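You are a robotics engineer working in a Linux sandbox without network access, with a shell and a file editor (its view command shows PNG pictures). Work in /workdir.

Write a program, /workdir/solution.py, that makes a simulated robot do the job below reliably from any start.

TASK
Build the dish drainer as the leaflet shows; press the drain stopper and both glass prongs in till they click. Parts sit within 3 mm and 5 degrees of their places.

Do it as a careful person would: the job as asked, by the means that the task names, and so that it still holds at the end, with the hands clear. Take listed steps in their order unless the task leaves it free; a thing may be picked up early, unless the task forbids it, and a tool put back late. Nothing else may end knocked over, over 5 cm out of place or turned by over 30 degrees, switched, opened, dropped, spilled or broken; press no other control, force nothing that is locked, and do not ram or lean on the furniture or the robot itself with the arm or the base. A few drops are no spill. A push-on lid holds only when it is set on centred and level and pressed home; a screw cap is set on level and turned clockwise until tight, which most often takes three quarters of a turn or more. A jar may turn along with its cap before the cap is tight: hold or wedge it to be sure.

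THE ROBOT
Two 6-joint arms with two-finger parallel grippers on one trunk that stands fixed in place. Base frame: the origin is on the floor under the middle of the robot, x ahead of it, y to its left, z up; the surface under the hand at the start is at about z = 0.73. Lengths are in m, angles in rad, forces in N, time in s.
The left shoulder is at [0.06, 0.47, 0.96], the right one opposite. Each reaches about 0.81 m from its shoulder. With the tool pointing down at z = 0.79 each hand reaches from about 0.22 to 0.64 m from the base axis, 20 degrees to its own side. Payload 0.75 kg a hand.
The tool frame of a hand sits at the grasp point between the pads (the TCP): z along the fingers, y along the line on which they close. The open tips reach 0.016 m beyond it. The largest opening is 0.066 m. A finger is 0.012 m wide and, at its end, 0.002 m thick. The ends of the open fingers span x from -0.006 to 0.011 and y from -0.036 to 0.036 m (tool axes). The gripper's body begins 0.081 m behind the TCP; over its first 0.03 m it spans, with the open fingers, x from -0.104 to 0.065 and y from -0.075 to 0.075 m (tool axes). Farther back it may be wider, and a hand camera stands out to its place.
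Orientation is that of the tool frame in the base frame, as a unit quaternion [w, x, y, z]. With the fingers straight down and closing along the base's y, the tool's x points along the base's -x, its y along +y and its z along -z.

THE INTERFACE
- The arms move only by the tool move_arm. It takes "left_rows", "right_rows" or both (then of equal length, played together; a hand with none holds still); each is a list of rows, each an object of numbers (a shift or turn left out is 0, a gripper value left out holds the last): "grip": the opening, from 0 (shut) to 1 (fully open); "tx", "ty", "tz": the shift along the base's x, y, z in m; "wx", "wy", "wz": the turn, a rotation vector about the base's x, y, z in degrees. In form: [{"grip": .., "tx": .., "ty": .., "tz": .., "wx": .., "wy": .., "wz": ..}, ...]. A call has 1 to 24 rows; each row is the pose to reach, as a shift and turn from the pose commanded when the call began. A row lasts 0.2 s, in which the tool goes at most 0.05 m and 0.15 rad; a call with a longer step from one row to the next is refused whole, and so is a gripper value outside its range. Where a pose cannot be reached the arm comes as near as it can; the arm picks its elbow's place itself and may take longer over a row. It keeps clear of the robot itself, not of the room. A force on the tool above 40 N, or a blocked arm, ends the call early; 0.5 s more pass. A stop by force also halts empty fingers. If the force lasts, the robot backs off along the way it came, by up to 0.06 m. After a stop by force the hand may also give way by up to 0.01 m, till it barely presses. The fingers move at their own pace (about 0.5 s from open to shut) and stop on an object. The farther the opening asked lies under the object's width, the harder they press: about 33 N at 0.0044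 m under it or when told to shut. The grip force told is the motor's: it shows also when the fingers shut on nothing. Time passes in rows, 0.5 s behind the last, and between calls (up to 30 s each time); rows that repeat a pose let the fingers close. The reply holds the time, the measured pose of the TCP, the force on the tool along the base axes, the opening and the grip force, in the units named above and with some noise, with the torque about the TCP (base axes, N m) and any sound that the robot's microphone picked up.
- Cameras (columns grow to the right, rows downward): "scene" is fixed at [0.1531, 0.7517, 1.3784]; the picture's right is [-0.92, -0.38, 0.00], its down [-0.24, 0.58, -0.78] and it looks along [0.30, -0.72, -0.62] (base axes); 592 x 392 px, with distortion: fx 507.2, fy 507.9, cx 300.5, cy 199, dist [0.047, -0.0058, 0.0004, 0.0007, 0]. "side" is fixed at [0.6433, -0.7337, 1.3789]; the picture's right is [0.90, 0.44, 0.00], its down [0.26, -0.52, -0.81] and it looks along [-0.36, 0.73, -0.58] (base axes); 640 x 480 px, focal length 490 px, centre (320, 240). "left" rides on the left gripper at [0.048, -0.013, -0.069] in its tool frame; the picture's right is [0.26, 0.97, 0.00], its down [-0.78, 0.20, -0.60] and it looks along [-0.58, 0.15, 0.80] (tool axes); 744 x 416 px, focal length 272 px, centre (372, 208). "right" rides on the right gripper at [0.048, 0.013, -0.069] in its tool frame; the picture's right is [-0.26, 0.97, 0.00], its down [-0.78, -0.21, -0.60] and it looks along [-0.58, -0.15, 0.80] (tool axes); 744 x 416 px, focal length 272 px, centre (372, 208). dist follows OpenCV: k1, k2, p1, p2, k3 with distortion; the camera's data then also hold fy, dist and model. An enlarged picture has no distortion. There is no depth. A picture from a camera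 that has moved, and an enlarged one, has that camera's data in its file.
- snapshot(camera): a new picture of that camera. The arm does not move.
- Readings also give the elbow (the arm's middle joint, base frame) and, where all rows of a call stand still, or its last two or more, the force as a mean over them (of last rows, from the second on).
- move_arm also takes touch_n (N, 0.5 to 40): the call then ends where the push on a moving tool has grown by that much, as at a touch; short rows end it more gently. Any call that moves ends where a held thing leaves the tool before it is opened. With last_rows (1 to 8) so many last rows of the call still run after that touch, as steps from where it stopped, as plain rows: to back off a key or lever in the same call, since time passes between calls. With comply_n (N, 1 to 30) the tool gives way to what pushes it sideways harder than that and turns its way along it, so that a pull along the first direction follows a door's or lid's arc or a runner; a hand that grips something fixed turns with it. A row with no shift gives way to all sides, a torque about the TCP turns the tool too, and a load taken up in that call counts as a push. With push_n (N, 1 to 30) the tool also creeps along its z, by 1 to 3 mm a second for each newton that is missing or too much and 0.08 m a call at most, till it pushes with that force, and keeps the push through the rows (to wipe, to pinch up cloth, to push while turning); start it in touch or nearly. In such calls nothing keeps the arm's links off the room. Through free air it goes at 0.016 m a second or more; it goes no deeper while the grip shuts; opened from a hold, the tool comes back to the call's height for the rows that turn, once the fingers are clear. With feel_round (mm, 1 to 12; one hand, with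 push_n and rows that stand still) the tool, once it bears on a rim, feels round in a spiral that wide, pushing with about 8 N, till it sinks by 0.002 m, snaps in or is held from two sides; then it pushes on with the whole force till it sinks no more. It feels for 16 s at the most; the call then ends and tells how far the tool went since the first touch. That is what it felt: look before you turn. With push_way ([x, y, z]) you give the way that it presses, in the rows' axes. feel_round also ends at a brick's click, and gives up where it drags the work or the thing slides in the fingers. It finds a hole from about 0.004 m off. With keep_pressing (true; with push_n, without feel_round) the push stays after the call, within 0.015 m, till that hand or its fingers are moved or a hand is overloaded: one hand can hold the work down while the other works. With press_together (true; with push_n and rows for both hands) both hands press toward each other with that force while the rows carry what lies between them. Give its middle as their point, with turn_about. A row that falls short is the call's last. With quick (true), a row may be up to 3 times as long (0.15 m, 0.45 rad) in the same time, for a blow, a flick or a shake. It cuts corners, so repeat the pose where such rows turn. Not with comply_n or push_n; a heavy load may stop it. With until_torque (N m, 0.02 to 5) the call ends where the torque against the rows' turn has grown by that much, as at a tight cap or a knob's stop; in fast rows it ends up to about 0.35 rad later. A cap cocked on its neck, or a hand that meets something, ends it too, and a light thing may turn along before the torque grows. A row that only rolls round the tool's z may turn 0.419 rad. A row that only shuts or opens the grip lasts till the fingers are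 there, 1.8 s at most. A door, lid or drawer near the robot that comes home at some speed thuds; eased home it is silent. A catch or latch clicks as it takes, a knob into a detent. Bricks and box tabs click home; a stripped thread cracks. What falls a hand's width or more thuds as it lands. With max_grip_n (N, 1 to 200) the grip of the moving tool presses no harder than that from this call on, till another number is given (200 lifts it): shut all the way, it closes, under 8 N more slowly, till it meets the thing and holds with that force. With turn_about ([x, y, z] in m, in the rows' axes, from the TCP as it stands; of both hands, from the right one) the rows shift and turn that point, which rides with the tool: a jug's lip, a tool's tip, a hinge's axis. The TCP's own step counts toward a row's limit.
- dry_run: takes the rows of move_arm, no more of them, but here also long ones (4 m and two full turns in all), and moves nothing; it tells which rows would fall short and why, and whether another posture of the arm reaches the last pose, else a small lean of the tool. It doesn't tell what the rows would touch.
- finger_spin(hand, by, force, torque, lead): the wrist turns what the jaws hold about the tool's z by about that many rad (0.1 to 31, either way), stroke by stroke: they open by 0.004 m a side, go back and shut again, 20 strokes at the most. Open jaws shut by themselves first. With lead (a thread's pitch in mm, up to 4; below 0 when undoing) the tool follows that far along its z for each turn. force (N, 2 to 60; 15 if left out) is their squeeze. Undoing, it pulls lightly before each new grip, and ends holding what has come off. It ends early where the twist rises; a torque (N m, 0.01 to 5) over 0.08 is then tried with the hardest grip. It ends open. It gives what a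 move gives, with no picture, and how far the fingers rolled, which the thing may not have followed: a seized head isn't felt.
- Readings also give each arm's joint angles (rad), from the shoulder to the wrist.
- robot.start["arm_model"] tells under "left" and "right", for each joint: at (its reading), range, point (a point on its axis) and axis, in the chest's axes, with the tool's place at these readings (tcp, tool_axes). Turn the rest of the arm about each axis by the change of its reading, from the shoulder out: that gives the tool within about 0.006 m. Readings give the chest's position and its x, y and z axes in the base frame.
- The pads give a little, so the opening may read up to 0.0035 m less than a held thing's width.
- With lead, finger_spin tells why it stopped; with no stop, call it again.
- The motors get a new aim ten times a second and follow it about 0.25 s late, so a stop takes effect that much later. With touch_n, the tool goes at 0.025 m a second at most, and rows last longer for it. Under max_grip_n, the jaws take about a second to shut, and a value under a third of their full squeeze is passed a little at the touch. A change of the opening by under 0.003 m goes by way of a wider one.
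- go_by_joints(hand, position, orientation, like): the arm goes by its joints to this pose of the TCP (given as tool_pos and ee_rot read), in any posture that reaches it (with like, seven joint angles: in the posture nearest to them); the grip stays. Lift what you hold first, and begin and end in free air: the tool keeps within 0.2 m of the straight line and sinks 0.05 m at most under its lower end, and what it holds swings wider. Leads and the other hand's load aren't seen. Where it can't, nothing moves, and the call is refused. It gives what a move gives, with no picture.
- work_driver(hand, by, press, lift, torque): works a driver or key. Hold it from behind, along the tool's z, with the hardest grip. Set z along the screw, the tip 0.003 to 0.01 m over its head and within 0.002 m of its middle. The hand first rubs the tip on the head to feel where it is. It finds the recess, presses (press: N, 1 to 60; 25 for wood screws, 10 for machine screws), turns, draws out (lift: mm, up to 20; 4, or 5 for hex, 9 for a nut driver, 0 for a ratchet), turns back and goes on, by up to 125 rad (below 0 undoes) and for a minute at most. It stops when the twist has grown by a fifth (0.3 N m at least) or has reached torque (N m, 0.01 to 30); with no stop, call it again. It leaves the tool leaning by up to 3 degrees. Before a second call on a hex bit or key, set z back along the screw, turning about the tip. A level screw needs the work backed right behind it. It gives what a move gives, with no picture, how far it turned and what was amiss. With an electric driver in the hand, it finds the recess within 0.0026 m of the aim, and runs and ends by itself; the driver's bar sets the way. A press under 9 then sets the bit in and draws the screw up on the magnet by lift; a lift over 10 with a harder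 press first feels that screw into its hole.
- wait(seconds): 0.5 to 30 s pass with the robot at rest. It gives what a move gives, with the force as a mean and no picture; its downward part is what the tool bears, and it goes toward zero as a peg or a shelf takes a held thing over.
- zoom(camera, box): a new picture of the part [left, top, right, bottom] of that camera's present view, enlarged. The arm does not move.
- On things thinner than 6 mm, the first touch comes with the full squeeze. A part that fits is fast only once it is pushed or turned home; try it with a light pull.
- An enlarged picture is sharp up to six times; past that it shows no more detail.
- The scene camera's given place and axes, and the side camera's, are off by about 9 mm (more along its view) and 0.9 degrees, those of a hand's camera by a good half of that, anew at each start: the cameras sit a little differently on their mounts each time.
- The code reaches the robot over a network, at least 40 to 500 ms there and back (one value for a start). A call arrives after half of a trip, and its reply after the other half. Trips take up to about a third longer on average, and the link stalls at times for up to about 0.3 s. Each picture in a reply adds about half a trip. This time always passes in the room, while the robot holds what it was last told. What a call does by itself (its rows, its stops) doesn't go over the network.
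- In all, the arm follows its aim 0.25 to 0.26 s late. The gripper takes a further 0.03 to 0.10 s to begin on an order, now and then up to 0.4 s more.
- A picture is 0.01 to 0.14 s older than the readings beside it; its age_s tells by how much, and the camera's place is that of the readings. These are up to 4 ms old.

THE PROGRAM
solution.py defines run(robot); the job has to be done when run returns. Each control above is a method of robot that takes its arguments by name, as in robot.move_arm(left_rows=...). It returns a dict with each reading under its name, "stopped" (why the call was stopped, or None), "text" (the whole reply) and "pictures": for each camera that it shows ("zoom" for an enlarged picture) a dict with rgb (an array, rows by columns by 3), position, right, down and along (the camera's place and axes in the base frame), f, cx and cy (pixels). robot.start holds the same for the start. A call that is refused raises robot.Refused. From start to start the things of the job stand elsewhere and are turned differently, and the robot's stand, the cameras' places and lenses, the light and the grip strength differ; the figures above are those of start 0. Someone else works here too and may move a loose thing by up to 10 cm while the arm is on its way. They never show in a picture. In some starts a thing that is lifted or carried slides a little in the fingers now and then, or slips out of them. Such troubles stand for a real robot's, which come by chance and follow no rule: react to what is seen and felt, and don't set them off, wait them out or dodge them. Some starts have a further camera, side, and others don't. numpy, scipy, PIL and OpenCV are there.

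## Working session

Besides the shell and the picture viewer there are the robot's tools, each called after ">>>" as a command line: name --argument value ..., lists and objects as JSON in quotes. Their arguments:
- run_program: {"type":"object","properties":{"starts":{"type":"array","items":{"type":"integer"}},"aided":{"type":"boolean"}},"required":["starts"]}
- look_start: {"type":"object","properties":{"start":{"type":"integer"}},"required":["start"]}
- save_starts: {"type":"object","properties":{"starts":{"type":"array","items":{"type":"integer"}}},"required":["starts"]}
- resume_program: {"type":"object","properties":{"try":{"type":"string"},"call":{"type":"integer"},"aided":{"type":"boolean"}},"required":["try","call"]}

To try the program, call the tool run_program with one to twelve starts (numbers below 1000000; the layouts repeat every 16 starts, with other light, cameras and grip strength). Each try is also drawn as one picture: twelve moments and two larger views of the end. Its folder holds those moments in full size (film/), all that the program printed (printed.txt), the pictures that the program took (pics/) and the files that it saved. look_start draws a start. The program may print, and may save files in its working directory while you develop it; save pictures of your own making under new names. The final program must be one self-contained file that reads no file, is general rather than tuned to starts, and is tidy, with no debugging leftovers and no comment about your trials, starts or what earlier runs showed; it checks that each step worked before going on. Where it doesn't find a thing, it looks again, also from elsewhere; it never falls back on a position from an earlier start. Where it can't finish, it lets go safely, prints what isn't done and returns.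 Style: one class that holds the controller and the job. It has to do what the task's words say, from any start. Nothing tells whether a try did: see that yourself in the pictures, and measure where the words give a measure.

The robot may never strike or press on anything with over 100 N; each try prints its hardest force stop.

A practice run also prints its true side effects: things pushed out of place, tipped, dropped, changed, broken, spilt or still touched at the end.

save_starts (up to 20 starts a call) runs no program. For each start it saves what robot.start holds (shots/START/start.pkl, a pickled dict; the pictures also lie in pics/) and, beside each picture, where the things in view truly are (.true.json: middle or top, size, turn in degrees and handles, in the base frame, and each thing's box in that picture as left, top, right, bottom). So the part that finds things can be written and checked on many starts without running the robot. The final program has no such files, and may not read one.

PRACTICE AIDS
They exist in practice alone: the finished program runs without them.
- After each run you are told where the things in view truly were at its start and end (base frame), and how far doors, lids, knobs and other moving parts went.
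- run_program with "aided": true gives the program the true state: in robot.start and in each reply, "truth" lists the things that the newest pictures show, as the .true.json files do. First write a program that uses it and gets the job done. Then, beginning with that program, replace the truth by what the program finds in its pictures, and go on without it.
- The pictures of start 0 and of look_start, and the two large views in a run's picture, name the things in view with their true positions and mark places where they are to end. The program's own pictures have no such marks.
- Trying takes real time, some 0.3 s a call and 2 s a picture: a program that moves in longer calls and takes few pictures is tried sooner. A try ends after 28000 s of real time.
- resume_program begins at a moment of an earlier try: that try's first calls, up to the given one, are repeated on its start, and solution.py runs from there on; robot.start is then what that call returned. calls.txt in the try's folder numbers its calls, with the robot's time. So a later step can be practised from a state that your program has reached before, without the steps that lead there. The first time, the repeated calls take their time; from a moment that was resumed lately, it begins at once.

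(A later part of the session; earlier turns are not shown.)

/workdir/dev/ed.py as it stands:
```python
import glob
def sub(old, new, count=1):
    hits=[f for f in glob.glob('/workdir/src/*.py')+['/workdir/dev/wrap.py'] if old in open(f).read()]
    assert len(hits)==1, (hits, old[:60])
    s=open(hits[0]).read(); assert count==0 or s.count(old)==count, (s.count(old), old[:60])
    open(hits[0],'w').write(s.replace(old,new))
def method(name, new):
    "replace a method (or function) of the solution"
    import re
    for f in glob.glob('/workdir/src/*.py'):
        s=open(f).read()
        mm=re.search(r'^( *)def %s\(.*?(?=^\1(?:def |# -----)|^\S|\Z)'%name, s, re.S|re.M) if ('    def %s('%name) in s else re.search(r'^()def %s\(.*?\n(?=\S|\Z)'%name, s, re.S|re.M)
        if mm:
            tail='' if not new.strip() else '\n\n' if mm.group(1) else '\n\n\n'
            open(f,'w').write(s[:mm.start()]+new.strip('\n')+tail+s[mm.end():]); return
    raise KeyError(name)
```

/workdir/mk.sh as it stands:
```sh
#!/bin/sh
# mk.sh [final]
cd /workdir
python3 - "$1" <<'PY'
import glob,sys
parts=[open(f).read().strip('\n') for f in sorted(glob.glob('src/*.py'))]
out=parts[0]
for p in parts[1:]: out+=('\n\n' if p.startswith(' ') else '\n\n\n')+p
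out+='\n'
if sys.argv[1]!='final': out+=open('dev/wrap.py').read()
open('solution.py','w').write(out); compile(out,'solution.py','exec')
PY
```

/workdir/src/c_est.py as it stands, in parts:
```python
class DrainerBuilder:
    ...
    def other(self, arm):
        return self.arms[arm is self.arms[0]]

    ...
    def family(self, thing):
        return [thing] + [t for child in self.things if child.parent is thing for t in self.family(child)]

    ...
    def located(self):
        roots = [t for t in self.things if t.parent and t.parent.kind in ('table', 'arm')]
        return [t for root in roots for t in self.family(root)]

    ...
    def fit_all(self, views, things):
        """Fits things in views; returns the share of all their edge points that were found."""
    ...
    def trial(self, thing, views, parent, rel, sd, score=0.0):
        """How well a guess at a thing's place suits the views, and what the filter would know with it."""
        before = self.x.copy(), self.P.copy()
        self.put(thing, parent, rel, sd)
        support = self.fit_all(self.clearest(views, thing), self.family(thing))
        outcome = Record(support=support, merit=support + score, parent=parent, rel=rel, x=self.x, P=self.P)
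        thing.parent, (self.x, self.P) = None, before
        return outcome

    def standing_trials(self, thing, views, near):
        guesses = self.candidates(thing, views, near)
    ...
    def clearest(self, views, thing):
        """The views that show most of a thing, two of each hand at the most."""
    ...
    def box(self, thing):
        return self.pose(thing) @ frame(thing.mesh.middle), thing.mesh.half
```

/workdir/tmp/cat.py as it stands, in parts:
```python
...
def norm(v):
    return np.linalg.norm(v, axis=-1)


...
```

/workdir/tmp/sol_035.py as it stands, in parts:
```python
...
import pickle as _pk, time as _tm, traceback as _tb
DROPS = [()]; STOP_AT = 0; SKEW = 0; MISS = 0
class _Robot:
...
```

```bash
cd /workdir && sed -n '/^BOXES/,$p' src/a_geo.py; grep -n "SIDE_HOLDS" src/*.py; cat dev/wrap.py
```

```text
BOXES = {'hoop': [((0, 0, 95), (6, 28, 7)), ((0, 0, 93), (3, 48, 5)), ((0, 0, 45), (3, 58, 45))],
         'hoop holder': [((0, 0, 3), (100, 70, 3)), ((0, -55, 22), (98, 12, 22)), ((0, 55, 22), (98, 12, 22))],
         'divider rack': [((0, 0, 5), (35, 22, 5)), ((0, 0, 20), (32, 8, 20))]}
RIM_BOXES = [((x, 0, 10), (1.5, 104, 10)) for x in (-158, 158)] + [((0, y, 10), (159, 1.5, 10)) for y in (-103, 103)]


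def boxes_on(T, listed):
    return [(T @ frame(middle), half) for middle, half in np.array(listed) * MM]


def base_mesh():
    pieces = [lathe([(None, 0), (11, 0)] + bead(11, 8, 20, 1.3) + [(8, 8), (None, 8)],
                    ['~tray'] + ['tray'] * 4 + ['~tray'] * 5 + ['~floor'], half=(148.5, 93.5), n=4)]
    for (x, y), end in product(RAILS, (-86, 86)):
        pieces.append(lathe([(None, 8), (3, 8), (3, 20.5), (1.5, 22), (None, 22)], 'tray', (x + end, y, 0), n=4))
    for place, outer, inner, top in [(s, 8.9, 4.2, 24) for s in SOCKETS] + [(DRAIN, 12.45, 8.3, 17)]:
        profile = [(None, 8), (outer, 8), (outer, top), (inner + 1, top), (inner, top - 0.7), (inner, 8.1), (None, 8.1)]
        pieces.append(lathe(profile, ['tray'] * 4 + ['hole', '~hole'], (*place, 0)))
    for quarter in range(4):
        d, length = ((28.8, 20), (42.8, 16))[quarter % 2]
        cut = [(d, 8), (d + 4, 8), (d + 4, 18.5), (d + 1.6, 18.5), (d, 16.3)]
        core = [np.mean(cut, 0)] * 5
        rings = [[(x, y, z) for x, z in c] for c, y in ((core, length), (cut, length), (cut, -length), (core, -length))]
        pieces.append(turned(skin(np.array(rings), 'tray'), (0, 0, quarter * np.pi / 2), (*CUP, 0)))
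    return mesh(pieces)


def rail_mesh():
    holes = [lathe([(3.61, 22.02), (3.6, 22.02), (None, 22.02)], ['wood', 'hole'], (x, 0, 0), n=4)
             for x in [-86, 86] + HOOP_HOLES]
    return mesh([block(98, 12, 0, 22, 'wood')] + holes)


def hoop_mesh():
    leg = [(55, 0, 0, 0), (55, 0, 0, 1.8), (55, 1.5, 0, 3), (55, 40, 0, 3)]
    leg += [(37 + 18 * np.cos(a), 77 + 18 * np.sin(a), a, 3) for a in np.linspace(0, np.pi / 2, 6)]
    wire = leg + [(-y, z, np.pi - a, r) for y, z, a, r in leg[::-1]]
    u = np.arange(12) * np.pi / 6
    rings = [np.c_[r * np.cos(u), y + r * np.sin(u) * np.cos(a), z + r * np.sin(u) * np.sin(a)] for y, z, a, r in wire]
    return mesh([skin(np.array(rings), 'steel'), slab(6, 28, 7, 2.5, 2.5, 95)])


def cup_mesh():
    pieces = [lathe([(None, 0), (6, 0)] + bead(6, 3.5, 90, 0.8) + [(3.5, 3), (None, 3)],
                    ['white'] * 2 + ['rim'] * 6 + ['inner', 'inner', '~inner'], half=(22, 36), n=4)]
    pieces += [block(3, 1.5, 3, 85, ['~inner', 'inner', 'white'], (x, y, 0)) for x in (-22.5, 22.5) for y in (-4, 4)]
    return mesh(pieces)


def prong_mesh():
    profile = [(None, 0), (3, 0), (4, 1), (4, 14), (7, 14), (7, 99), (8, 99), (8, 110), (4, 114), (None, 114)]
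    return mesh([lathe(profile, ['white'] * 5 + ['green'] * 4)])


def stopper_mesh():
    profile = [(None, 0), (7, 0), (8, 1), (8, 7), (12.5, 7), (12.5, 10.2), (7, 10.2), (7, 25), (5, 27), (None, 27)]
    return mesh([lathe(profile, 'orange')])


def finger_mesh(opening):
    # Sections along a finger: z, front edge, back edge, thickness. The fingers toe in by 6 degrees.
    cuts = [(16, 8.6, -1.5, 1.25), (-11.8, 14.1, -11.4, 10.8), (-29.8, 17.75, -17.95, 16.7), (-40.8, 20.1, -22, 19.6),
            (-45.8, 27.3, -23.9, 18.6), (-51.8, 27.5, -26, 19), (-58.8, 25, -26, 19), (-80, 20, -22, 19)]
    rings = []
    for z, front, back, thick in cuts:
        y = opening / MM / 2 + 0.1025 * max(14.2 - z, 0)
        rings.append([(front, y, z), (back, y, z), (back, y + thick, z), (front, y + thick, z)])
    rings = np.array([[np.mean(rings[0], 0)] * 4] + rings + [[np.mean(rings[-1], 0)] * 4])
    paints = ['finger'] * 5 + ['~finger'] * 4
    return mesh([skin(rings, paints), skin(rings[:, ::-1] * [1, -1, 1], paints)])


def all_meshes():
    bars = [block(98, 12, 6, 44, 'wood', (0, y, 0)) for y in (-55, 55)]
    cheeks = [block(32, 2.5, 10, 40, 'wood', (0, y, 0)) for y in (-5, 5)]
    return {'base': base_mesh(), 'stopper': stopper_mesh(), 'rail': rail_mesh(), 'hoop': hoop_mesh(),
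            'cup': cup_mesh(), 'divider': mesh([slab(24.5, 2, 52.5, 8, 0.8, 52.5)]), 'prong': prong_mesh(),
            'hoop holder': mesh([block(100, 70, 0, 6, 'wood')] + bars),
            'divider rack': mesh([block(35, 22, 0, 10, 'wood')] + cheeks),
            'prong holder': mesh([block(50, 25, 0, 20, 'wood')])}


# ---------------------------------------------------------------- the kit

# What each holder carries, where, and how deep (mm).
STOCK = {'hoop holder': [('hoop', (38 * k, 0, 8), 36) for k in range(-2, 3)],
         'divider rack': [('divider', (0, 0, 10), 30)],
         'prong holder': [('prong', (x, 0, 6), 14) for x in (-26, 26)]}

# The leaflet's order: part, its place on the base, depth of its fit (mm).
STEPS = ([('stopper', (*DRAIN, 10), 7)] + [('rail', (*p, 8), 14) for p in RAILS]
         + [('hoop', (RAILS[0][0] + x, 0, 8), 22) for x in HOOP_HOLES]
         + [('cup', (*CUP, 8), 10.5), ('divider', (*CUP, 11), 84)] + [('prong', (*p, 10), 14) for p in SOCKETS])
# The round parts, which are also those that click.
ROUND = ('stopper', 'prong')
TOP_HEAVY = ('cup', 'divider', 'prong')
# The paint by which a part that has fallen over is spotted.
TELLTALE = {'stopper': 'orange', 'rail': 'wood', 'hoop': 'green', 'divider': 'green', 'prong': 'green'}

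# Ways to hold each part, the best first: height of the pads, their largest shift along the part,
# width between them, opening on approach (all mm), heading and largest tilt (degrees).
HOLDS = {'stopper': [(20.5, 0, 14, 36, 0, 15), (22, 0, 14, 36, 0, 40)],
         'rail': [(14, 60, 24, 38, 0, 35)],
         'hoop': [(98.5, 19, 12, 24, 90, 70)],
         'cup': [(78, 24, 56, 66, 90, 45)],
         'divider': [(99, 12, 4, 24, 0, 50), (96, 0, 49, 64, 90, 20)],
         'prong': [(104.5, 0, 16, 34, 0, 45)]}
# The same for taking a part from its side, with the hand's turn from upright (tilt, lean) and how far the pads
# are short of the part's middle and beside it. These serve to pick a part up or pass it on, not to fit it.
SIDE_HOLDS = {'stopper': [(20, 0, 14, 30, 0, 45, 90, 0, 2), (7, 0, 25, 40, 0, 45, 110, 0, 2)],
              'rail': [(11, 60, 22, 38, 0, 30, 0, 90, 3)],
              'hoop': [(95, 19, 14, 30, 90, 45, 0, 90, 3),
                       *[(height, 0, 6, 22, 0, 30, 90, 0, 3.5, 55) for height in (62, 30)]],
              'divider': [(height, 0, 49, 64, 90, 45, 90, 0, 6) for height in (45, 18, 72)],
              'prong': [(height, 0, 14, 28, 0, 45, 90, 0, 3) for height in (60, 25, 82)]}

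# Poses of a part's middle at which it may change hands.
MEETINGS = np.array([frame((0.36, 0, 0.99), Rotation.from_euler('ZYX', angles, degrees=True).as_matrix())
                     for angles in product(range(0, 360, 15), range(-90, 91, 30), range(-90, 91, 45))])

# Rounds of places to look over the table from: x, y to the hand's own side, heading, tilt.
LOOKOUTS = [[(0.32, 0.2, 10, -20), (0.38, 0.26, 10, -10), (0.44, 0.2, 10, 0)],
            [(0.52, 0.3, -20, 0), (0.5, 0.42, 30, -5), (0.33, 0.38, -20, -20)]]


def hold_rows(model, rank, height, farthest, width, opening, heading, most, turn=0, lean=0, short=0, beside=0):
    """For each hold of one sort: tool pose in the part's axes, width, opening, cost, and if it serves for fitting."""
    upright = not (turn or lean)
    shifts = np.unique(np.linspace(-farthest, farthest, 5 if upright else 3))
    for shift, tilt, side in product(shifts, range(-most, most + 1, 5 if upright else 15), [1] if upright else [-1, 1]):
        pads = np.array([0, beside, height]) + shift * attitude(heading, 0)[:, 0]
        tool = frame(pads * MM, attitude(heading, tilt + side * turn, side * lean))
        # A part that is held off its middle swings this far if the grip gives.
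        swing = np.arctan2(abs(shift) + beside, abs(height - model.middle[2] / MM))
        cost = 0.25 * (tilt / min(most, 55)) ** 2 + 0.4 * swing + 0.22 * rank + (not upright)
        yield tool @ frame(-PAD - [0, 0, short * MM]), width * MM, opening * MM, cost, upright


def all_holds(kind, model):
    """A part's holds, the spins that leave it the same, and the leans with which a hold may be taken."""
    rows = [row for sorts in (HOLDS[kind], SIDE_HOLDS.get(kind, [])) for rank, sort in enumerate(sorts)
            for row in hold_rows(model, rank, *sort)]
    tools, width, opening, cost, upright = map(np.array, zip(*rows))
    angles = np.array([0, -12, 12, -21, 21, -30, 30] if kind == 'rail' else [0])
    pads = frame((0, 0, HOLDS[kind][0][0] * MM))
    return Record(tools=tools, width=width, opening=opening, cost=cost, upright=upright,
                  spins=np.array([flat(yaw=a * DEG) for a in range(0, 360, 30 if kind in ROUND else 180)]),
                  leans=np.array([pads @ frame((0, 0, 0.14 * MM * abs(a)), rot((a * DEG, 0, 0))) @ inverse(pads)
                                  for a in angles]),
                  lean_cost=np.abs(angles) / 18, passes=None)


def new_seat(kind, parent, rel, depth):
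    return Record(kind=kind, parent=parent, rel=rel, depth=depth, lift=0.1 if kind == 'hoop' else depth + 0.03,
                  part=None, slides=0, fills=0)


def seats_on(parent, listed):
    return [new_seat(kind, parent, frame(np.array(place) * MM), depth * MM) for kind, place, depth in listed]
src/a_geo.py:398:SIDE_HOLDS = {'stopper': [(20, 0, 14, 30, 0, 45, 90, 0, 2), (7, 0, 25, 40, 0, 45, 110, 0, 2)],
src/a_geo.py:429:    rows = [row for sorts in (HOLDS[kind], SIDE_HOLDS.get(kind, [])) for rank, sort in enumerate(sorts)


# ================= development wrapper =================
import pickle as _pk, time as _tm, traceback as _tb
DROPS = [('hoop','prong'),('hoop','divider'),('hoop','cup')]; STOP_AT = 0; SKEW = 0; MISS = 0
class _Robot:
    def __init__(s, r):
        s.r, s.start, s.Refused, s.n, s.t, s.truth = r, r.start, r.Refused, 0, 0, r.start.get('truth')
        s.f = open('log.pkl', 'wb'); s.txt = open('log.txt', 'w'); s.t0 = _tm.time(); s.keep('start', {}, r.start)
    def keep(s, name, k, r):
        for cam, p in r['pictures'].items(): p['file'] = '%03d_%s.png' % (s.n, cam)
        s.dump((name, s.n, k, dict(r, pictures={c: {a: b for a, b in p.items() if a != 'rgb'} for c, p in r['pictures'].items()})))
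    def dump(s, x): _pk.dump(x, s.f); s.f.flush()
    def say(s, *a): print('%d %.0fs' % (s.n, s.t), *a, file=s.txt, flush=True)
    def __getattr__(s, name):
        def call(**k):
            r = getattr(s.r, name)(**k); s.n += 1; s.t = r.get('time_s', s.t); s.keep(name, k, r)
            if r['pictures']: s.truth = r.get('truth')
            if r['stopped'] or r.get('heard') or any('reach' in x for x in r): s.say('  !!', r['stopped'], r.get('heard'), [(x, v) for x, v in r.items() if 'reach' in x])
            return r
        return call
def _f(v, k=1e3, d=1): return '[' + ' '.join('%.*f' % (d, x * k) for x in np.ravel(v)) + ']'
def _g(g): return _f(g[:3]) + _f(g[3:], 1 / DEG)
def yaw_of(T): return np.arctan2(T[1, 0], T[0, 0])
class _Dev(DrainerBuilder):
    plan = None
    def take_readings(s, reply):
        super().take_readings(reply)
        for arm in s.arms: arm.force = np.array(reply[arm.name + '_force'])
    def new_view(s, arm, picture, blur=1.0):
        v = super().new_view(arm, picture, blur); v.file = picture['file']; return v
    def fit(s, view, thing, *a, **k):
        r = super().fit(view, thing, *a, **k)
        if r[1]: s.fits = getattr(s, 'fits', [])[-40:] + ['%s%s:%.2f/%d' % (thing.kind[:2], view.file[-6], *r)]
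        return r
    def keep_views(s, views):
        for v in views:
            W = inverse(s.pose(v.camera, v))
            s.robot.dump(('view', s.robot.n, v.file, dict(f=v.f, centre=v.centre, size=v.size, W=W, arm=v.arm.name,
                things=[(t.kind, W @ s.pose(t, v), t.parent.kind) for t in s.located()], fingers=[(a.opening, W @ s.pose(a, v)) for a in s.arms])))
    def find(s, thing, views, *a, **k):
        s.fits = []; r = super().find(thing, views, *a, **k); s.keep_views(views)
        s.robot.say('find', thing.kind, r, *((_f(s.pose(thing)[:3, 3], 1, 3), '%.0f' % (yaw_of(s.pose(thing)) / DEG), thing.parent.kind, s.true_state(thing) if thing.kind in HOLDS and s.base.parent else '') if r else s.fits[:12])); return r
    def confirm(s, thing, views, *a, **k):
        s.fits = []; root = s.root(thing); T = s.pose(root)
        try: super().confirm(thing, views, *a, **k)
        finally:
            s.keep_views(views); s.robot.say('  confirm', thing.kind, bool(root.parent), _g(gap(T, s.pose(root))), *s.fits[:14]); s.fits = []
    def measure_held(s, arm, views):
        s.fits = []; H = s.in_hand(arm)
        try: super().measure_held(arm, views)
        finally:
            s.keep_views(views); s.robot.say('  held', s.state() if s.plan else '', *s.fits, 'inhand', _g(gap(H, s.in_hand(arm))), s.true_state(arm.held)); s.fits = []
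    def state(s):
        return _g(gap(s.seat_pose(s.plan.seat) @ s.plan.spin, s.pose(s.plan.part)))
    def true_state(s, part):
        tr = s.robot.truth or []; name = dict(rail='drainer rail', hoop='plate hoop', cup='cutlery cup', divider='cup divider', prong='glass prong', stopper='drain stopper')[part.kind]
        B = [t for t in tr if t['name'] == 'drainer base']; c = s.box(part)[0][:3, 3]; P = [t for t in tr if t['name'] == name and norm(c - t['centre']) < 0.025]
        if not P: return ''
        P = min(P, key=lambda t: norm(c - t['centre']))
        return 'err ' + _f(c - P['centre'] - ((s.pose(s.base) @ [.001, 0, .012, 1])[:3] - B[0]['centre'] if B else 0)) + ' tilt %.1f/%s' % (np.arccos(min(1, s.pose(part)[2, 2])) / DEG, P['tilt'])
    def steer(s, arm, goal, *a, **k):
        super().steer(arm, goal, *a, **k)
        s.robot.say('    steer', s.state() if arm.held and s.plan else _g(gap(goal, s.pose(arm))), 'push', k.get('push'), 'F', _f(arm.force, 1, 0))
    def watch(s, arm, points, *a, **k):
        r = super().watch(arm, points, *a, **k); s.robot.say('  watch', arm.name, r, 'cam-target', _f(s.pose(arm.camera)[:3, 3] - points.mean(0), d=0)); return r
    def set_grip(s, arm, opening):
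        super().set_grip(arm, opening); s.robot.say('  grip %.4f' % opening, arm.opening)
    def desc(s, g):
        T = g.tool @ frame(PAD); return '%s %s%d/%d' % (g.part.kind, g.arm.name[0].upper(), round(np.arccos(-T[2, 2]) / DEG), round(1e3 * norm(T[:2, 3])))
    def pick(s, grip, seat):
        s.robot.say('PICK', s.desc(grip), 'real %.0f' % (_tm.time() - s.robot.t0)); super().pick(grip, seat)
    def change_hands(s, grip, meeting):
        s.robot.say('PASS', s.desc(grip)); super().change_hands(grip, meeting)
    def place(s, plan):
        s.plan = plan; s.robot.say('PLACE', plan.part.kind, plan.arm.name, _f(plan.seat.rel[:3, 3], d=0))
        try: return super().place(plan)
        finally: s.plan = None
    skew = SKEW
    def sink(s, plan):
        if plan.part.kind == 'rail' and s.skew and not getattr(plan.part, 'skewed', 0):
            plan.part.skewed = 1; s.skew -= 1; e = frame((0.086 * (-1) ** s.skew, 0, 0)); s.robot.say('TESTSKEW')
            plan.spin = e @ flat(yaw=(1.5 + s.skew) * DEG) @ inverse(e) @ plan.spin
            s.line(plan.arm, s.tool_over(plan, 0.03), 0.007); s.lower(plan, 0.016)
            for h, p in ((13, 2), (10, 4), (7, 8), (5, 10)): s.steer(plan.arm, s.tool_over(plan, h * MM), push=p)
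            return True
        if plan.part.kind == 'divider' and MISS and not getattr(plan.part, 'missed', 0):
            k = int(round(1e4 * norm(np.array(s.robot.start['left_tool_pos'])))) % 6
            e = [frame((0.005, 0, 0)), frame((-0.005, 0, 0)), frame((0, 0.003, 0)), frame((0, -0.003, 0)), flat(0, 0.002, 0, 5 * DEG), flat(0.003, -0.002, 0, 5 * DEG)][k]
            plan.part.missed = 1; s.robot.say('TESTMISS', k); old = plan.seat.rel; plan.seat.rel = old @ e
            s.line(plan.arm, s.tool_over(plan, 0.1), 0.007); s.lower(plan, 0.086)
            def inspect(*a, **k): plan.seat.rel = old; del s.inspect; return s.inspect(*a, **k)
            s.inspect = inspect
        r = super().sink(plan)
        if not r: s.robot.say('STUCK', s.state())
        return r
    def shows(s, part, views):
        s.fits = []; r = super().shows(part, views); s.keep_views(views)
        if not r: s.robot.say('UNSEEN', part.kind, *s.fits)
        return r
    def sits(s, part, seat):
        r = super().sits(part, seat); s.robot.say('END', part.kind, r, *s.fits, _f(s.offset(part, seat)), s.true_state(part)); return r
    def tops(s):
        s.robot.say('TOPS', _f([carry(inverse(s.seat_pose(h.seat)) @ s.pose(h), [HOOP_TOP])[0, 0] for h in s.fitted('hoop')]), _f([s.x[h.slot][0] for h in s.fitted('rail')]), _f([s.x[h.slot][5] for h in s.fitted('hoop')], 1 / DEG))
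    def right_hoop(s, hoops):
        s.tops(); s.robot.say('STRAIGHT'); super().right_hoop(hoops)
    def wiggle(s, arm, seat):
        T = s.pose(arm) @ frame(PAD); super().wiggle(arm, seat); s.robot.say('  WIGGLE', _g(gap(T, s.pose(arm) @ frame(PAD))), '%.1f' % (1e3 * carry(inverse(s.seat_pose(seat)) @ s.pose(arm), [PAD])[0, 0]), arm.opening)
    def review(s):
        s.robot.say('REVIEW'); super().review()
        if s.finished: s.tops()
    def advance(s):
        if STOP_AT and len(s.waiting()) <= 12 - STOP_AT: s.finished = True; return
        try: super().advance()
        except RuntimeError as e: s.robot.say('FAILED', e); raise
    drops = None
    def follow(s, arm, waypoints, pace=0.035, opening=None, push=None):
        if s.drops is None:
            seed = int(round(1e4 * norm(np.array(s.robot.start['left_tool_pos'])))) + int(s.robot.start['pictures']['left']['rgb'].sum() % 1000)
            s.dice = np.random.default_rng(seed); kinds = DROPS[s.dice.integers(len(DROPS))]
            s.drops = {k: int(s.dice.integers(2 * (k == 'hoop'), dict(hoop=5, rail=2, prong=2).get(k, 1))) for k in kinds}; s.robot.say('DROPS', s.drops)
        part = arm.held
        if part and part.kind in s.drops and len(s.fitted(part.kind)) >= s.drops[part.kind] and push is None and len(waypoints) > 16:
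            P = np.array([forward(arm.shoulder, q)[0][:3, 3] for q in [arm.q, *waypoints]]); L = np.cumsum(norm(np.diff(P, axis=0)))
            k = int(np.searchsorted(L, s.dice.uniform(0.93 if part.kind == 'cup' else 0.6, 1.0) * L[-1])); del s.drops[part.kind]
            super().follow(arm, waypoints[:k + 1], pace, opening, push)
            s.robot.say('TESTDROP', part.kind, _f(s.pose(part)[:3, 3], 1, 3), 'on base', _f((inverse(s.pose(s.base)) @ s.pose(part))[:3, 3], d=0))
            s.lose(part); s.set_grip(arm, arm.opening + 8 * MM); s.set_grip(arm, 0); raise RuntimeError('test drop')
        super().follow(arm, waypoints, pace, opening, push)
    def take_out(s, hoop, kind):
        s.robot.say('TAKEOUT', _f(hoop.seat.rel[:3, 3], d=0), kind); super().take_out(hoop, kind)
    def slide_base(s, slide):
        T = s.pose(s.base); s.robot.say('SLIDE', slide.arm.name[0].upper(), _f(slide.stops[-1][:2], d=0), 'at', _f(slide.tool[:3, 3]))
        super().slide_base(slide); s.robot.say('END slid', _g(gap(T, s.pose(s.base))))
def run(robot):
    r = _Robot(robot)
    try: _Dev(r).build()
    except Exception: r.say(_tb.format_exc()); print(_tb.format_exc()[-600:])
    r.say('FINISHED real %.0f cpu %.0f' % (_tm.time() - r.t0, _tm.process_time()))
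```

```bash
cd /workdir/dev && python3 - <<'E'
from ed import *
sub("""        support = self.fit_all(self.clearest(views, thing), self.family(thing))
        outcome""", """        support = self.fit_all(self.clearest(views, thing), self.family(thing))
        # The fit may drift onto a like thing that is already accounted for.
        twins = [other for other in self.located() if other.kind == thing.kind and other is not thing]
        if any(norm((self.box(twin)[0] - self.box(thing)[0])[:3, 3]) < 0.01 for twin in twins):
            support = 0.0
        outcome""")
sub("""              'divider': [(height, 0, 49, 64, 90, 45, 90, 0, 6) for height in (45, 18, 72)],
""", """              'divider': [*[(height, 0, 49, 64, 90, 45, 90, 0, 6) for height in (45, 18, 72)],
                          (45, 0, 4, 24, 0, 45, 90, 0, 17)],
""")
sub("DROPS = [('hoop','prong'),('hoop','divider'),('hoop','cup')];", "DROPS = [()];")
E
cd .. && ./mk.sh final && python3 dev/chk.py; cat dev/t72.sh; cat src/e_plan.py
```

```text
lines 2135 long []
cd /workdir/dev; (python3 t72.py 0 1 2 3 4 5 6 7 > ../tmp/f_a.txt & python3 t72.py 8 9 10 11 12 13 14 15 > ../tmp/f_b.txt; wait)
cat ../tmp/f_a.txt ../tmp/f_b.txt | awk '{n[$1]++; if($4>3)a[$1]++; if($4>5)b[$1]++; if($4>8)c[$1]++; if($4>24)d[$1]++} END{for(k in n) print k,n[k],">3:",a[k]+0,">5:",b[k]+0,">8:",c[k]+0,">24:",d[k]+0}'
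    # ------------------------------------------------------------ planning

    def waiting(self):
        return [seat for seat in self.seats if not seat.part]

    def fitted(self, kind):
        return [seat.part for seat in self.seats if seat.kind == kind and seat.part]

    def seat_pose(self, seat):
        """Where a seat is; those of the hoops and the divider go by the rails and the cup."""
        T = self.pose(seat.parent) @ seat.rel
        bearers = self.fitted({'hoop': 'rail', 'divider': 'cup'}.get(seat.kind)) if seat.parent is self.base else []
        if len(bearers) == 2:
            a, b = (carry(self.pose(rail), [(seat.rel - rail.rel)[:3, 3] * [1, 0, 0]])[0] for rail in bearers)
            return flat(*(a + b)[:2] / 2, T[2, 3], np.arctan2(a[0] - b[0], b[1] - a[1]))
        return self.pose(bearers[0]) @ inverse(bearers[0].rel) @ seat.rel if bearers else T

    def offset(self, part, seat):
        """How far a part's lower end is off the line of a seat, and how high over it."""
        rel = inverse(self.seat_pose(seat)) @ self.pose(part)
        swing = 0 if part.kind in ROUND else abs(rel[1, 0]) * part.mesh.half[:2].max()
        return norm(rel[:2, 3]) + swing, rel[2, 3]

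    def engaged(self, part, seat):
        aside, height = self.offset(part, seat)
        return aside < 0.012 and height < seat.depth + 5 * MM and self.pose(part)[2, 2] > 0.95

    def foot_heights(self, part, seat):
        return carry(inverse(self.seat_pose(seat)) @ self.pose(part), part.mesh.corners[::2])[:, 2]

    def entered(self, part, seat):
        """Whether a part is well into a seat. A rail is so as soon as it is on one of its pegs."""
        aside, height = self.offset(part, seat)
        if part.kind == 'rail':
            return aside < 0.012 and self.foot_heights(part, seat).min() < seat.depth - 6 * MM
        return aside < 4.5 * MM and height < seat.depth - 4 * MM

    def fallen(self, kind):
        return [part for part in self.located() if part.kind == kind and part.handled and part.parent is self.table]

    def supply(self, kind):
        """The loose parts of a kind. One in a hand, half in a seat, in the way or fallen goes before the others."""
        loose = [part for part in self.located() if part.kind == kind and not part.seat]
        held = [part for part in loose if self.is_held(part)]
        begun = [part for part in loose for seat in self.seats
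                 if seat.kind == kind and not seat.part and self.engaged(part, seat)]
        return held or begun[:1] or [part for part in loose if part is self.in_the_way] or self.fallen(kind) or loose

    def room_costs(self, arm, holds, poses, boxes, part_box):
        """The cost of crowding for tool poses, given as a row for each hold."""
        balls = grip_balls(holds, arm.side)[:, None]
        body = balls[0, 0][balls[0, 0, :, 2] < -0.072]
        return (self.crowding(poses, balls, boxes, 3 * MM + 0.6 * balls[..., 3])
                + self.crowding(poses, body, [self.box(self.base), part_box], 0.015))

    def mistrust(self, arm, poses):
        """A cost for tool poses like those at which the arm has failed."""
        return sum(1.5 * np.exp(-(apart(poses, failed) / 0.025) ** 2) for failed in arm.failed)

    def effort(self, arm, holds, poses, lift):
        """The cost of reaching tool poses, given as a row for each hold, and of lifting from them."""
        reach = np.maximum(strain(arm.shoulder, poses), strain(arm.shoulder, raised(poses, lift)))
        return holds.cost[:, None] + reach + self.mistrust(arm, poses)

    def pick_costs(self, arm, part, but=()):
        """The costs of taking a loose part, by hold, lean and spin, if the things in but were gone."""
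        holds = self.holds[part.kind]
        poses = self.pose(part) @ (holds.leans[:, None] @ holds.spins).reshape(-1, 4, 4) @ holds.tools[:, None]
        cost = self.effort(arm, holds, poses, 0.05) + 10 * (poses[..., 2, 2] > -0.5)
        boxes = self.obstacles([part, self.base, *but]) + boxes_on(self.pose(self.base), RIM_BOXES)
        trunk = self.trunk_for(arm, poses.reshape(-1, 4, 4)[cost.argmin()])
        if cost.min() < 30:
            cost += self.room_costs(arm, holds, poses, boxes + [trunk], self.box(part))
            cost += self.crowding(poses @ STANDOFF, hand_balls(OPENING, arm.side), boxes, 4 * MM)
            # A part that has fallen may lie right beside things that topple easily.
            tall = [self.box(t) for t in self.located() if t.kind in TOP_HEAVY and not t.seat and t is not part]
            if part.handled and tall:
                cost += self.crowding(poses, grip_balls(holds, arm.side)[:, None], tall, 0.02)
        else:
            cost += 1e4
        return cost.reshape(len(cost), len(holds.leans), -1) + holds.lean_cost[:, None]

    def reaches_under(self, part, hoop):
        """Whether a part reaches through under a hoop's arch."""
        points = np.linspace(*part.mesh.V[part.mesh.edges.T], 26).reshape(-1, 3)
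        x, y, z = carry(inverse(self.pose(hoop)) @ self.pose(part), points).T / MM
        under = x[(np.abs(x) < 12) & (np.abs(y) < 55) & (z < 88)]
        return (under < -4).any() and (under > 4).any()

    def hindrance(self, kind):
        """A standing hoop that has to go before a fallen part of a kind can be lifted, or None."""
        def cost(part, but=()):
            return min(self.pick_costs(arm, part, but).min() for arm in self.arms)

        standing = self.fitted('hoop') + [hoop for hoop in self.located()
                                          if hoop.kind == kind == 'hoop' and hoop.parent is hoop.home.parent]
        for part in self.fallen(kind):
            over = [hoop for hoop in standing if self.reaches_under(part, hoop)]
            if over:
                return min(over, key=cost)
            if cost(part) > cost(part, standing) + 3:
                return min(standing, key=lambda hoop: norm((self.box(hoop)[0] - self.box(part)[0])[:2, 3]))
        return None

    def put_costs(self, arm, holds, seat, shifts=((0, 0, 0),)):
        """The costs of setting a part into a seat, by shift of the seat, hold and spin."""
        T, model = self.seat_pose(seat), self.meshes[seat.kind]
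        poses = T @ holds.spins @ holds.tools[:, None]
        room = self.room_costs(arm, holds, poses, self.obstacles(but=[self.base] + self.supply(seat.kind)),
                               (T @ frame(model.middle), model.half)) + 1e4 * ~holds.upright[:, None]
        return np.array([room + self.effort(arm, holds, frame(shift) @ poses, seat.lift) for shift in shifts])

    def present_hold(self, arm):
        """The hold that a hand has on its part, in the form of a table of holds."""
        holds, tool = self.holds[arm.held.kind], inverse(self.in_hand(arm))
        nearest = [apart(holds.tools, tool).argmin()]
        return Record(tools=tool[None], spins=holds.spins, nearest=nearest[0], opening=holds.opening[nearest],
                      width=holds.width[nearest], cost=holds.cost[nearest], upright=holds.upright[nearest])

    def plan_for(self, arm, seat):
        """The cheapest way to set a part into a seat with the hold that the hand has on it."""
        hold = self.present_hold(arm)
        costs = self.put_costs(arm, hold, seat)
        return Record(arm=arm, part=arm.held, seat=seat, spin=hold.spins[costs.argmin()], cost=costs.min())

    def pass_costs(self, giver, given, kind):
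        """By the giver's and the taker's hold: the cost of a change of hands, the taker's spin and the meeting."""
        holds, meetings = self.holds[kind], MEETINGS @ frame(-self.meshes[kind].middle)

        def hand(arm, table, spins):
            tools = (spins @ table.tools[:, None]).reshape(-1, 4, 4)
            poses, balls = meetings @ tools[:, None], grip_balls(table, arm.side).repeat(len(spins), 0)
            upturn = 5 * np.maximum(poses[..., 2, 2] + 0.2, 0) + 0.2 * (1 - meetings[:, 2, 2])
            return strain(arm.shoulder, poses) + upturn, carry(tools, balls[..., :3]), balls[0, :, 3]

        spins = len(holds.spins)
        giving, own, radii = hand(giver, given, holds.spins[:1])
        taking, far, _ = hand(self.other(giver), holds, holds.spins)
        both = (radii[:, None] + radii)[:, None]
        costs, places = np.zeros((len(own), len(far))), np.zeros((len(own), len(far)), int)
        for k, centres in enumerate(own):
            room = cdist(centres, far.reshape(-1, 3)).reshape(len(radii), len(far), -1) - both
            total = giving[k] + taking
            costs[k] = total.min(1) + tightness((room / (9 * MM + 0.4 * both)).min((0, 2)), 1)
            places[k] = total.argmin(1)
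        costs, places = costs.reshape(len(own), -1, spins), places.reshape(len(own), -1, spins)
        spin = costs.argmin(2)
        return (0.3 + given.cost[:, None] + holds.cost + costs.min(2), spin,
                meetings[np.take_along_axis(places, spin[..., None], 2)[..., 0]])

    def with_passes(self, kind, costs):
        """Costs by hand and hold, lowered wherever a change of hands or two come cheaper."""
        holds = self.holds[kind]
        if holds.passes is None:
            holds.passes = self.pass_costs(self.arms[0], holds, kind)[0]
        for _ in range(2):
            costs = np.minimum(costs, [(holds.passes + costs[1]).min(1), (holds.passes.T + costs[0]).min(1)])
        return costs

    def costs_ahead(self, seat, shift=(0, 0, 0)):
        """By hand and hold, the cost of getting a held part into a seat."""
        holds = self.holds[seat.kind]
        return self.with_passes(seat.kind, [self.put_costs(arm, holds, seat, [shift])[0].min(1) for arm in self.arms])

    def fetch_costs(self, kind):
        """By hand and hold, the cost of getting hold of a part of a kind."""
        costs = np.full((2, len(self.holds[kind].tools)), 1e4)
        for part, (k, arm) in product(self.supply(kind), enumerate(self.arms)):
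            if part is arm.held:
                costs[k, self.present_hold(arm).nearest] = 0
            elif not self.is_held(part):
                costs[k] = np.minimum(costs[k], self.pick_costs(arm, part).min((1, 2)))
        return self.with_passes(kind, costs)

    def seat_costs(self, seats, shifts=((0, 0, 0),)):
        """The costs of filling seats, by shift of the base and seat."""
        fetch = {kind: self.fetch_costs(kind) for kind in {seat.kind for seat in seats}}
        return np.min([[(self.put_costs(arm, self.holds[seat.kind], seat, shifts).min(2) + fetch[seat.kind][k]).min(1)
                        for seat in seats] for k, arm in enumerate(self.arms)], 0).T

    def best_pick(self, seat, shift=(0, 0, 0)):
        """The part, the hand and the hold to begin with for a seat, leaving suitable parts for the seats like it."""
        parts, holds = self.supply(seat.kind), self.holds[seat.kind]
        seats = ([seat] + [s for s in self.waiting() if s.kind == seat.kind and s is not seat])[:len(parts)]
        ahead = np.array([self.costs_ahead(s, shift) for s in seats])
        picks = np.array([[self.pick_costs(arm, part) for arm in self.arms] for part in parts])
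        picks[picks > picks.min((1, 2, 3, 4), keepdims=True) + 2] = np.inf
        total = picks + ahead[:, None, :, :, None, None]
        least = total.min((2, 3, 4, 5))
        least[1:] = 0.8 * np.minimum(least[1:], 5)
        choice = linear_sum_assignment(least)[1][0]
        if picks[choice].min() > 3 * self.HOPELESS:
            self.lose(parts[choice])
            raise RuntimeError('the %s cannot be got at' % seat.kind)
        hand, hold, lean, spin = np.unravel_index(total[0, choice].argmin(), picks.shape[1:])
        return Record(arm=self.arms[hand], part=parts[choice], hold=hold, spin=holds.spins[spin],
                      tool=holds.leans[lean] @ holds.spins[spin] @ holds.tools[hold])

    def base_ways(self, but=()):
        """Shifts of the base that are free of the other things, each with the corner of its way."""
        T, half = self.box(self.base)
        others = [t for t in self.located() if t.parent is self.table and not any(t is b for b in [self.base, *but])]
        outline = np.array(list(product(np.linspace(-1, 1, 13), np.linspace(-1, 1, 7), [0])))
        points = np.reshape([carry(self.box(t)[0], outline * t.mesh.half) for t in others], (-1, 3))
        points[:, 2] = T[2, 3]
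        margin = np.minimum(box_distance(points, (T, half)) - MM, 0.012)
        home = self.first_place[:3, 3] - self.pose(self.base)[:3, 3]
        ways = []
        for dx, dy in product(np.arange(-0.1, 0.001, 0.0125), np.arange(-0.15, 0.151, 0.015)):
            shift = (home + [dx, dy, 0]) * [1, 1, 0]
            for corner in (shift / 2, shift * [1, 0, 0], shift * [0, 1, 0]):
                stops = np.vstack([np.linspace(0, corner, 6), np.linspace(corner, shift, 6)])
                if norm(shift) > 0.02 and (box_distance(points - stops[:, None], (T, half)) > margin).all():
                    ways.append((corner, shift))
                    break
        return ways

    def rim_hold(self, stops):
        """The cheapest pinch on the base's rim for sliding it by the given shifts: cost, arm and tool pose."""
        spots = ([(x, y, 0) for x in (-100, -50, 0, 50, 100) for y in (-103, 103)]
                 + [(x, y, 90) for x in (-158, 158) for y in (-60, 0, 60)])
        choices = [(x, y, h + turn, tilt) for (x, y, h), turn, tilt in product(spots, (0, 180), (-25, 0, 25))]
        tools = np.array([frame(np.array([x, y, 17]) * MM, attitude(h, t)) @ frame(-PAD) for x, y, h, t in choices])
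        base, family, options = self.pose(self.base), self.family(self.base), []
        own = [self.box(t) for t in family[1:]] + [TABLE_BOX]
        lever = np.abs(np.cross((base @ tools)[:, :3, 3] - base[:3, 3], stops[-1] / norm(stops[-1]))[:, 2])
        holds = Record(cost=6 * lever + np.abs(choices)[:, 3] / 80)
        poses = np.array([frame(stop) for stop in [np.zeros(3), *stops]]) @ base @ tools[:, None]
        for arm in self.free_arms():
            balls = hand_balls(self.RIM_OPENING, arm.side)
            margin = 3 * MM + 0.6 * balls[:, 3]
            cost = self.effort(arm, holds, poses, 0) + self.crowding(poses, balls, self.obstacles(family), margin)
            cost += 2 * self.crowding(poses, balls, [TRUNK_BOX], 0.03)
            cost = cost.max(1) + self.crowding(poses[:, 0], balls, own, margin)
            options.append((cost.min(), arm, tools[cost.argmin()]))
        return min(options, key=lambda option: option[0])

    def best_slide(self, seat):
        """A slide of the base that eases this seat or the later ones, or None. The seat's part may be in its way."""
        free, parts = [(None, np.zeros(3))] + self.base_ways(), self.supply(seat.kind)
        ways = free + (self.base_ways(but=parts) if len(parts) == 1 and parts[0].parent is self.table else [])
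        shifts, blocked = np.array([shift for _, shift in ways]), np.arange(len(ways)) >= len(free)
        later = [s for s in self.waiting() if s is not seat and (s.kind == seat.kind or len(self.fitted('rail')) == 2)]
        costs = self.seat_costs([seat] + later, shifts)
        total = costs[:, 0] + 0.5 * np.minimum(costs[:, 1:], 4).sum(1) + 2 * norm(shifts) + 0.5 * blocked
        for k in np.argsort(total)[:15]:
            if total[k] < total[0] - 0.4:
                cost, arm, tool = self.rim_hold(ways[k])
                if cost < 3:
                    return Record(arm=arm, tool=tool, stops=ways[k], blocked=blocked[k])
        return None
```

```bash
cd /workdir/dev && (python3 t9.py 12 14 > ../tmp/p_a.txt 2>&1 & python3 t9.py 13 2 > ../tmp/p_b.txt 2>&1; wait); cat ../tmp/p_a.txt ../tmp/p_b.txt | cut -c1-600; cd ..; ./mk.sh final; python3 dev/chk.py; cp solution.py tmp/sol_040.py
```

```text
12  sR5/0:0.9 rR0/0:0.1 rR35/0:0.8[SLIDE r[-10   3] x374 at[ -53 -103] room25] hL5/0:0.1 hL15/0:0.1 hL20/0:0.4 hL25/0:2.0 hL20/10:2.3>R60/19(29) cR0/0:0.1 dR5/0:0.1 pR0/0:0.0 pR0/0:0.0 52s
14  sR20/0:0.7 rR5/0:0.1 rR19/0:0.9[SLIDE r[-10   6] x327 at[ -47 -103] room175] hL30/0:0.3 hL50/19:1.6 hL55/9:1.7>R25/19(30) hL50/9:1.8>R30/19(30) hL60/9:1.7>R20/19(29) cR10/0:0.1 dR10/0:0.4 pR10/0:0.0 pR20/0:0.1 54s
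13  sR0/0:0.0 rR20/0:0.4 rR15/0:7.7!![SLIDE l[-10  -3] x443 at[ -51 -103] room84][SLIDE l[0 9] x443 at[-158   -1] room165] hL5/0:0.1 hL10/0:0.1 hL20/0:0.2 hL25/19:0.6 hL35/19:1.6 cR5/0:0.1 dR15/0:0.2 pR5/0:0.0 pR10/0:0.0 48s
2  sR0/0:0.0 rL25/0:0.4 rR15/0:13.3!![SLIDE l[-10  -8] x439 at[  -1 -103] room81][SLIDE l[0 9] x439 at[-158    3] room195] hL5/0:0.1 hL10/0:0.1 hL20/0:0.2 hL25/10:0.6 hL40/19:1.0 cR0/0:0.1 dR10/0:0.1 pR5/0:0.0 pR5/0:0.0 36s
lines 2135 long []
```

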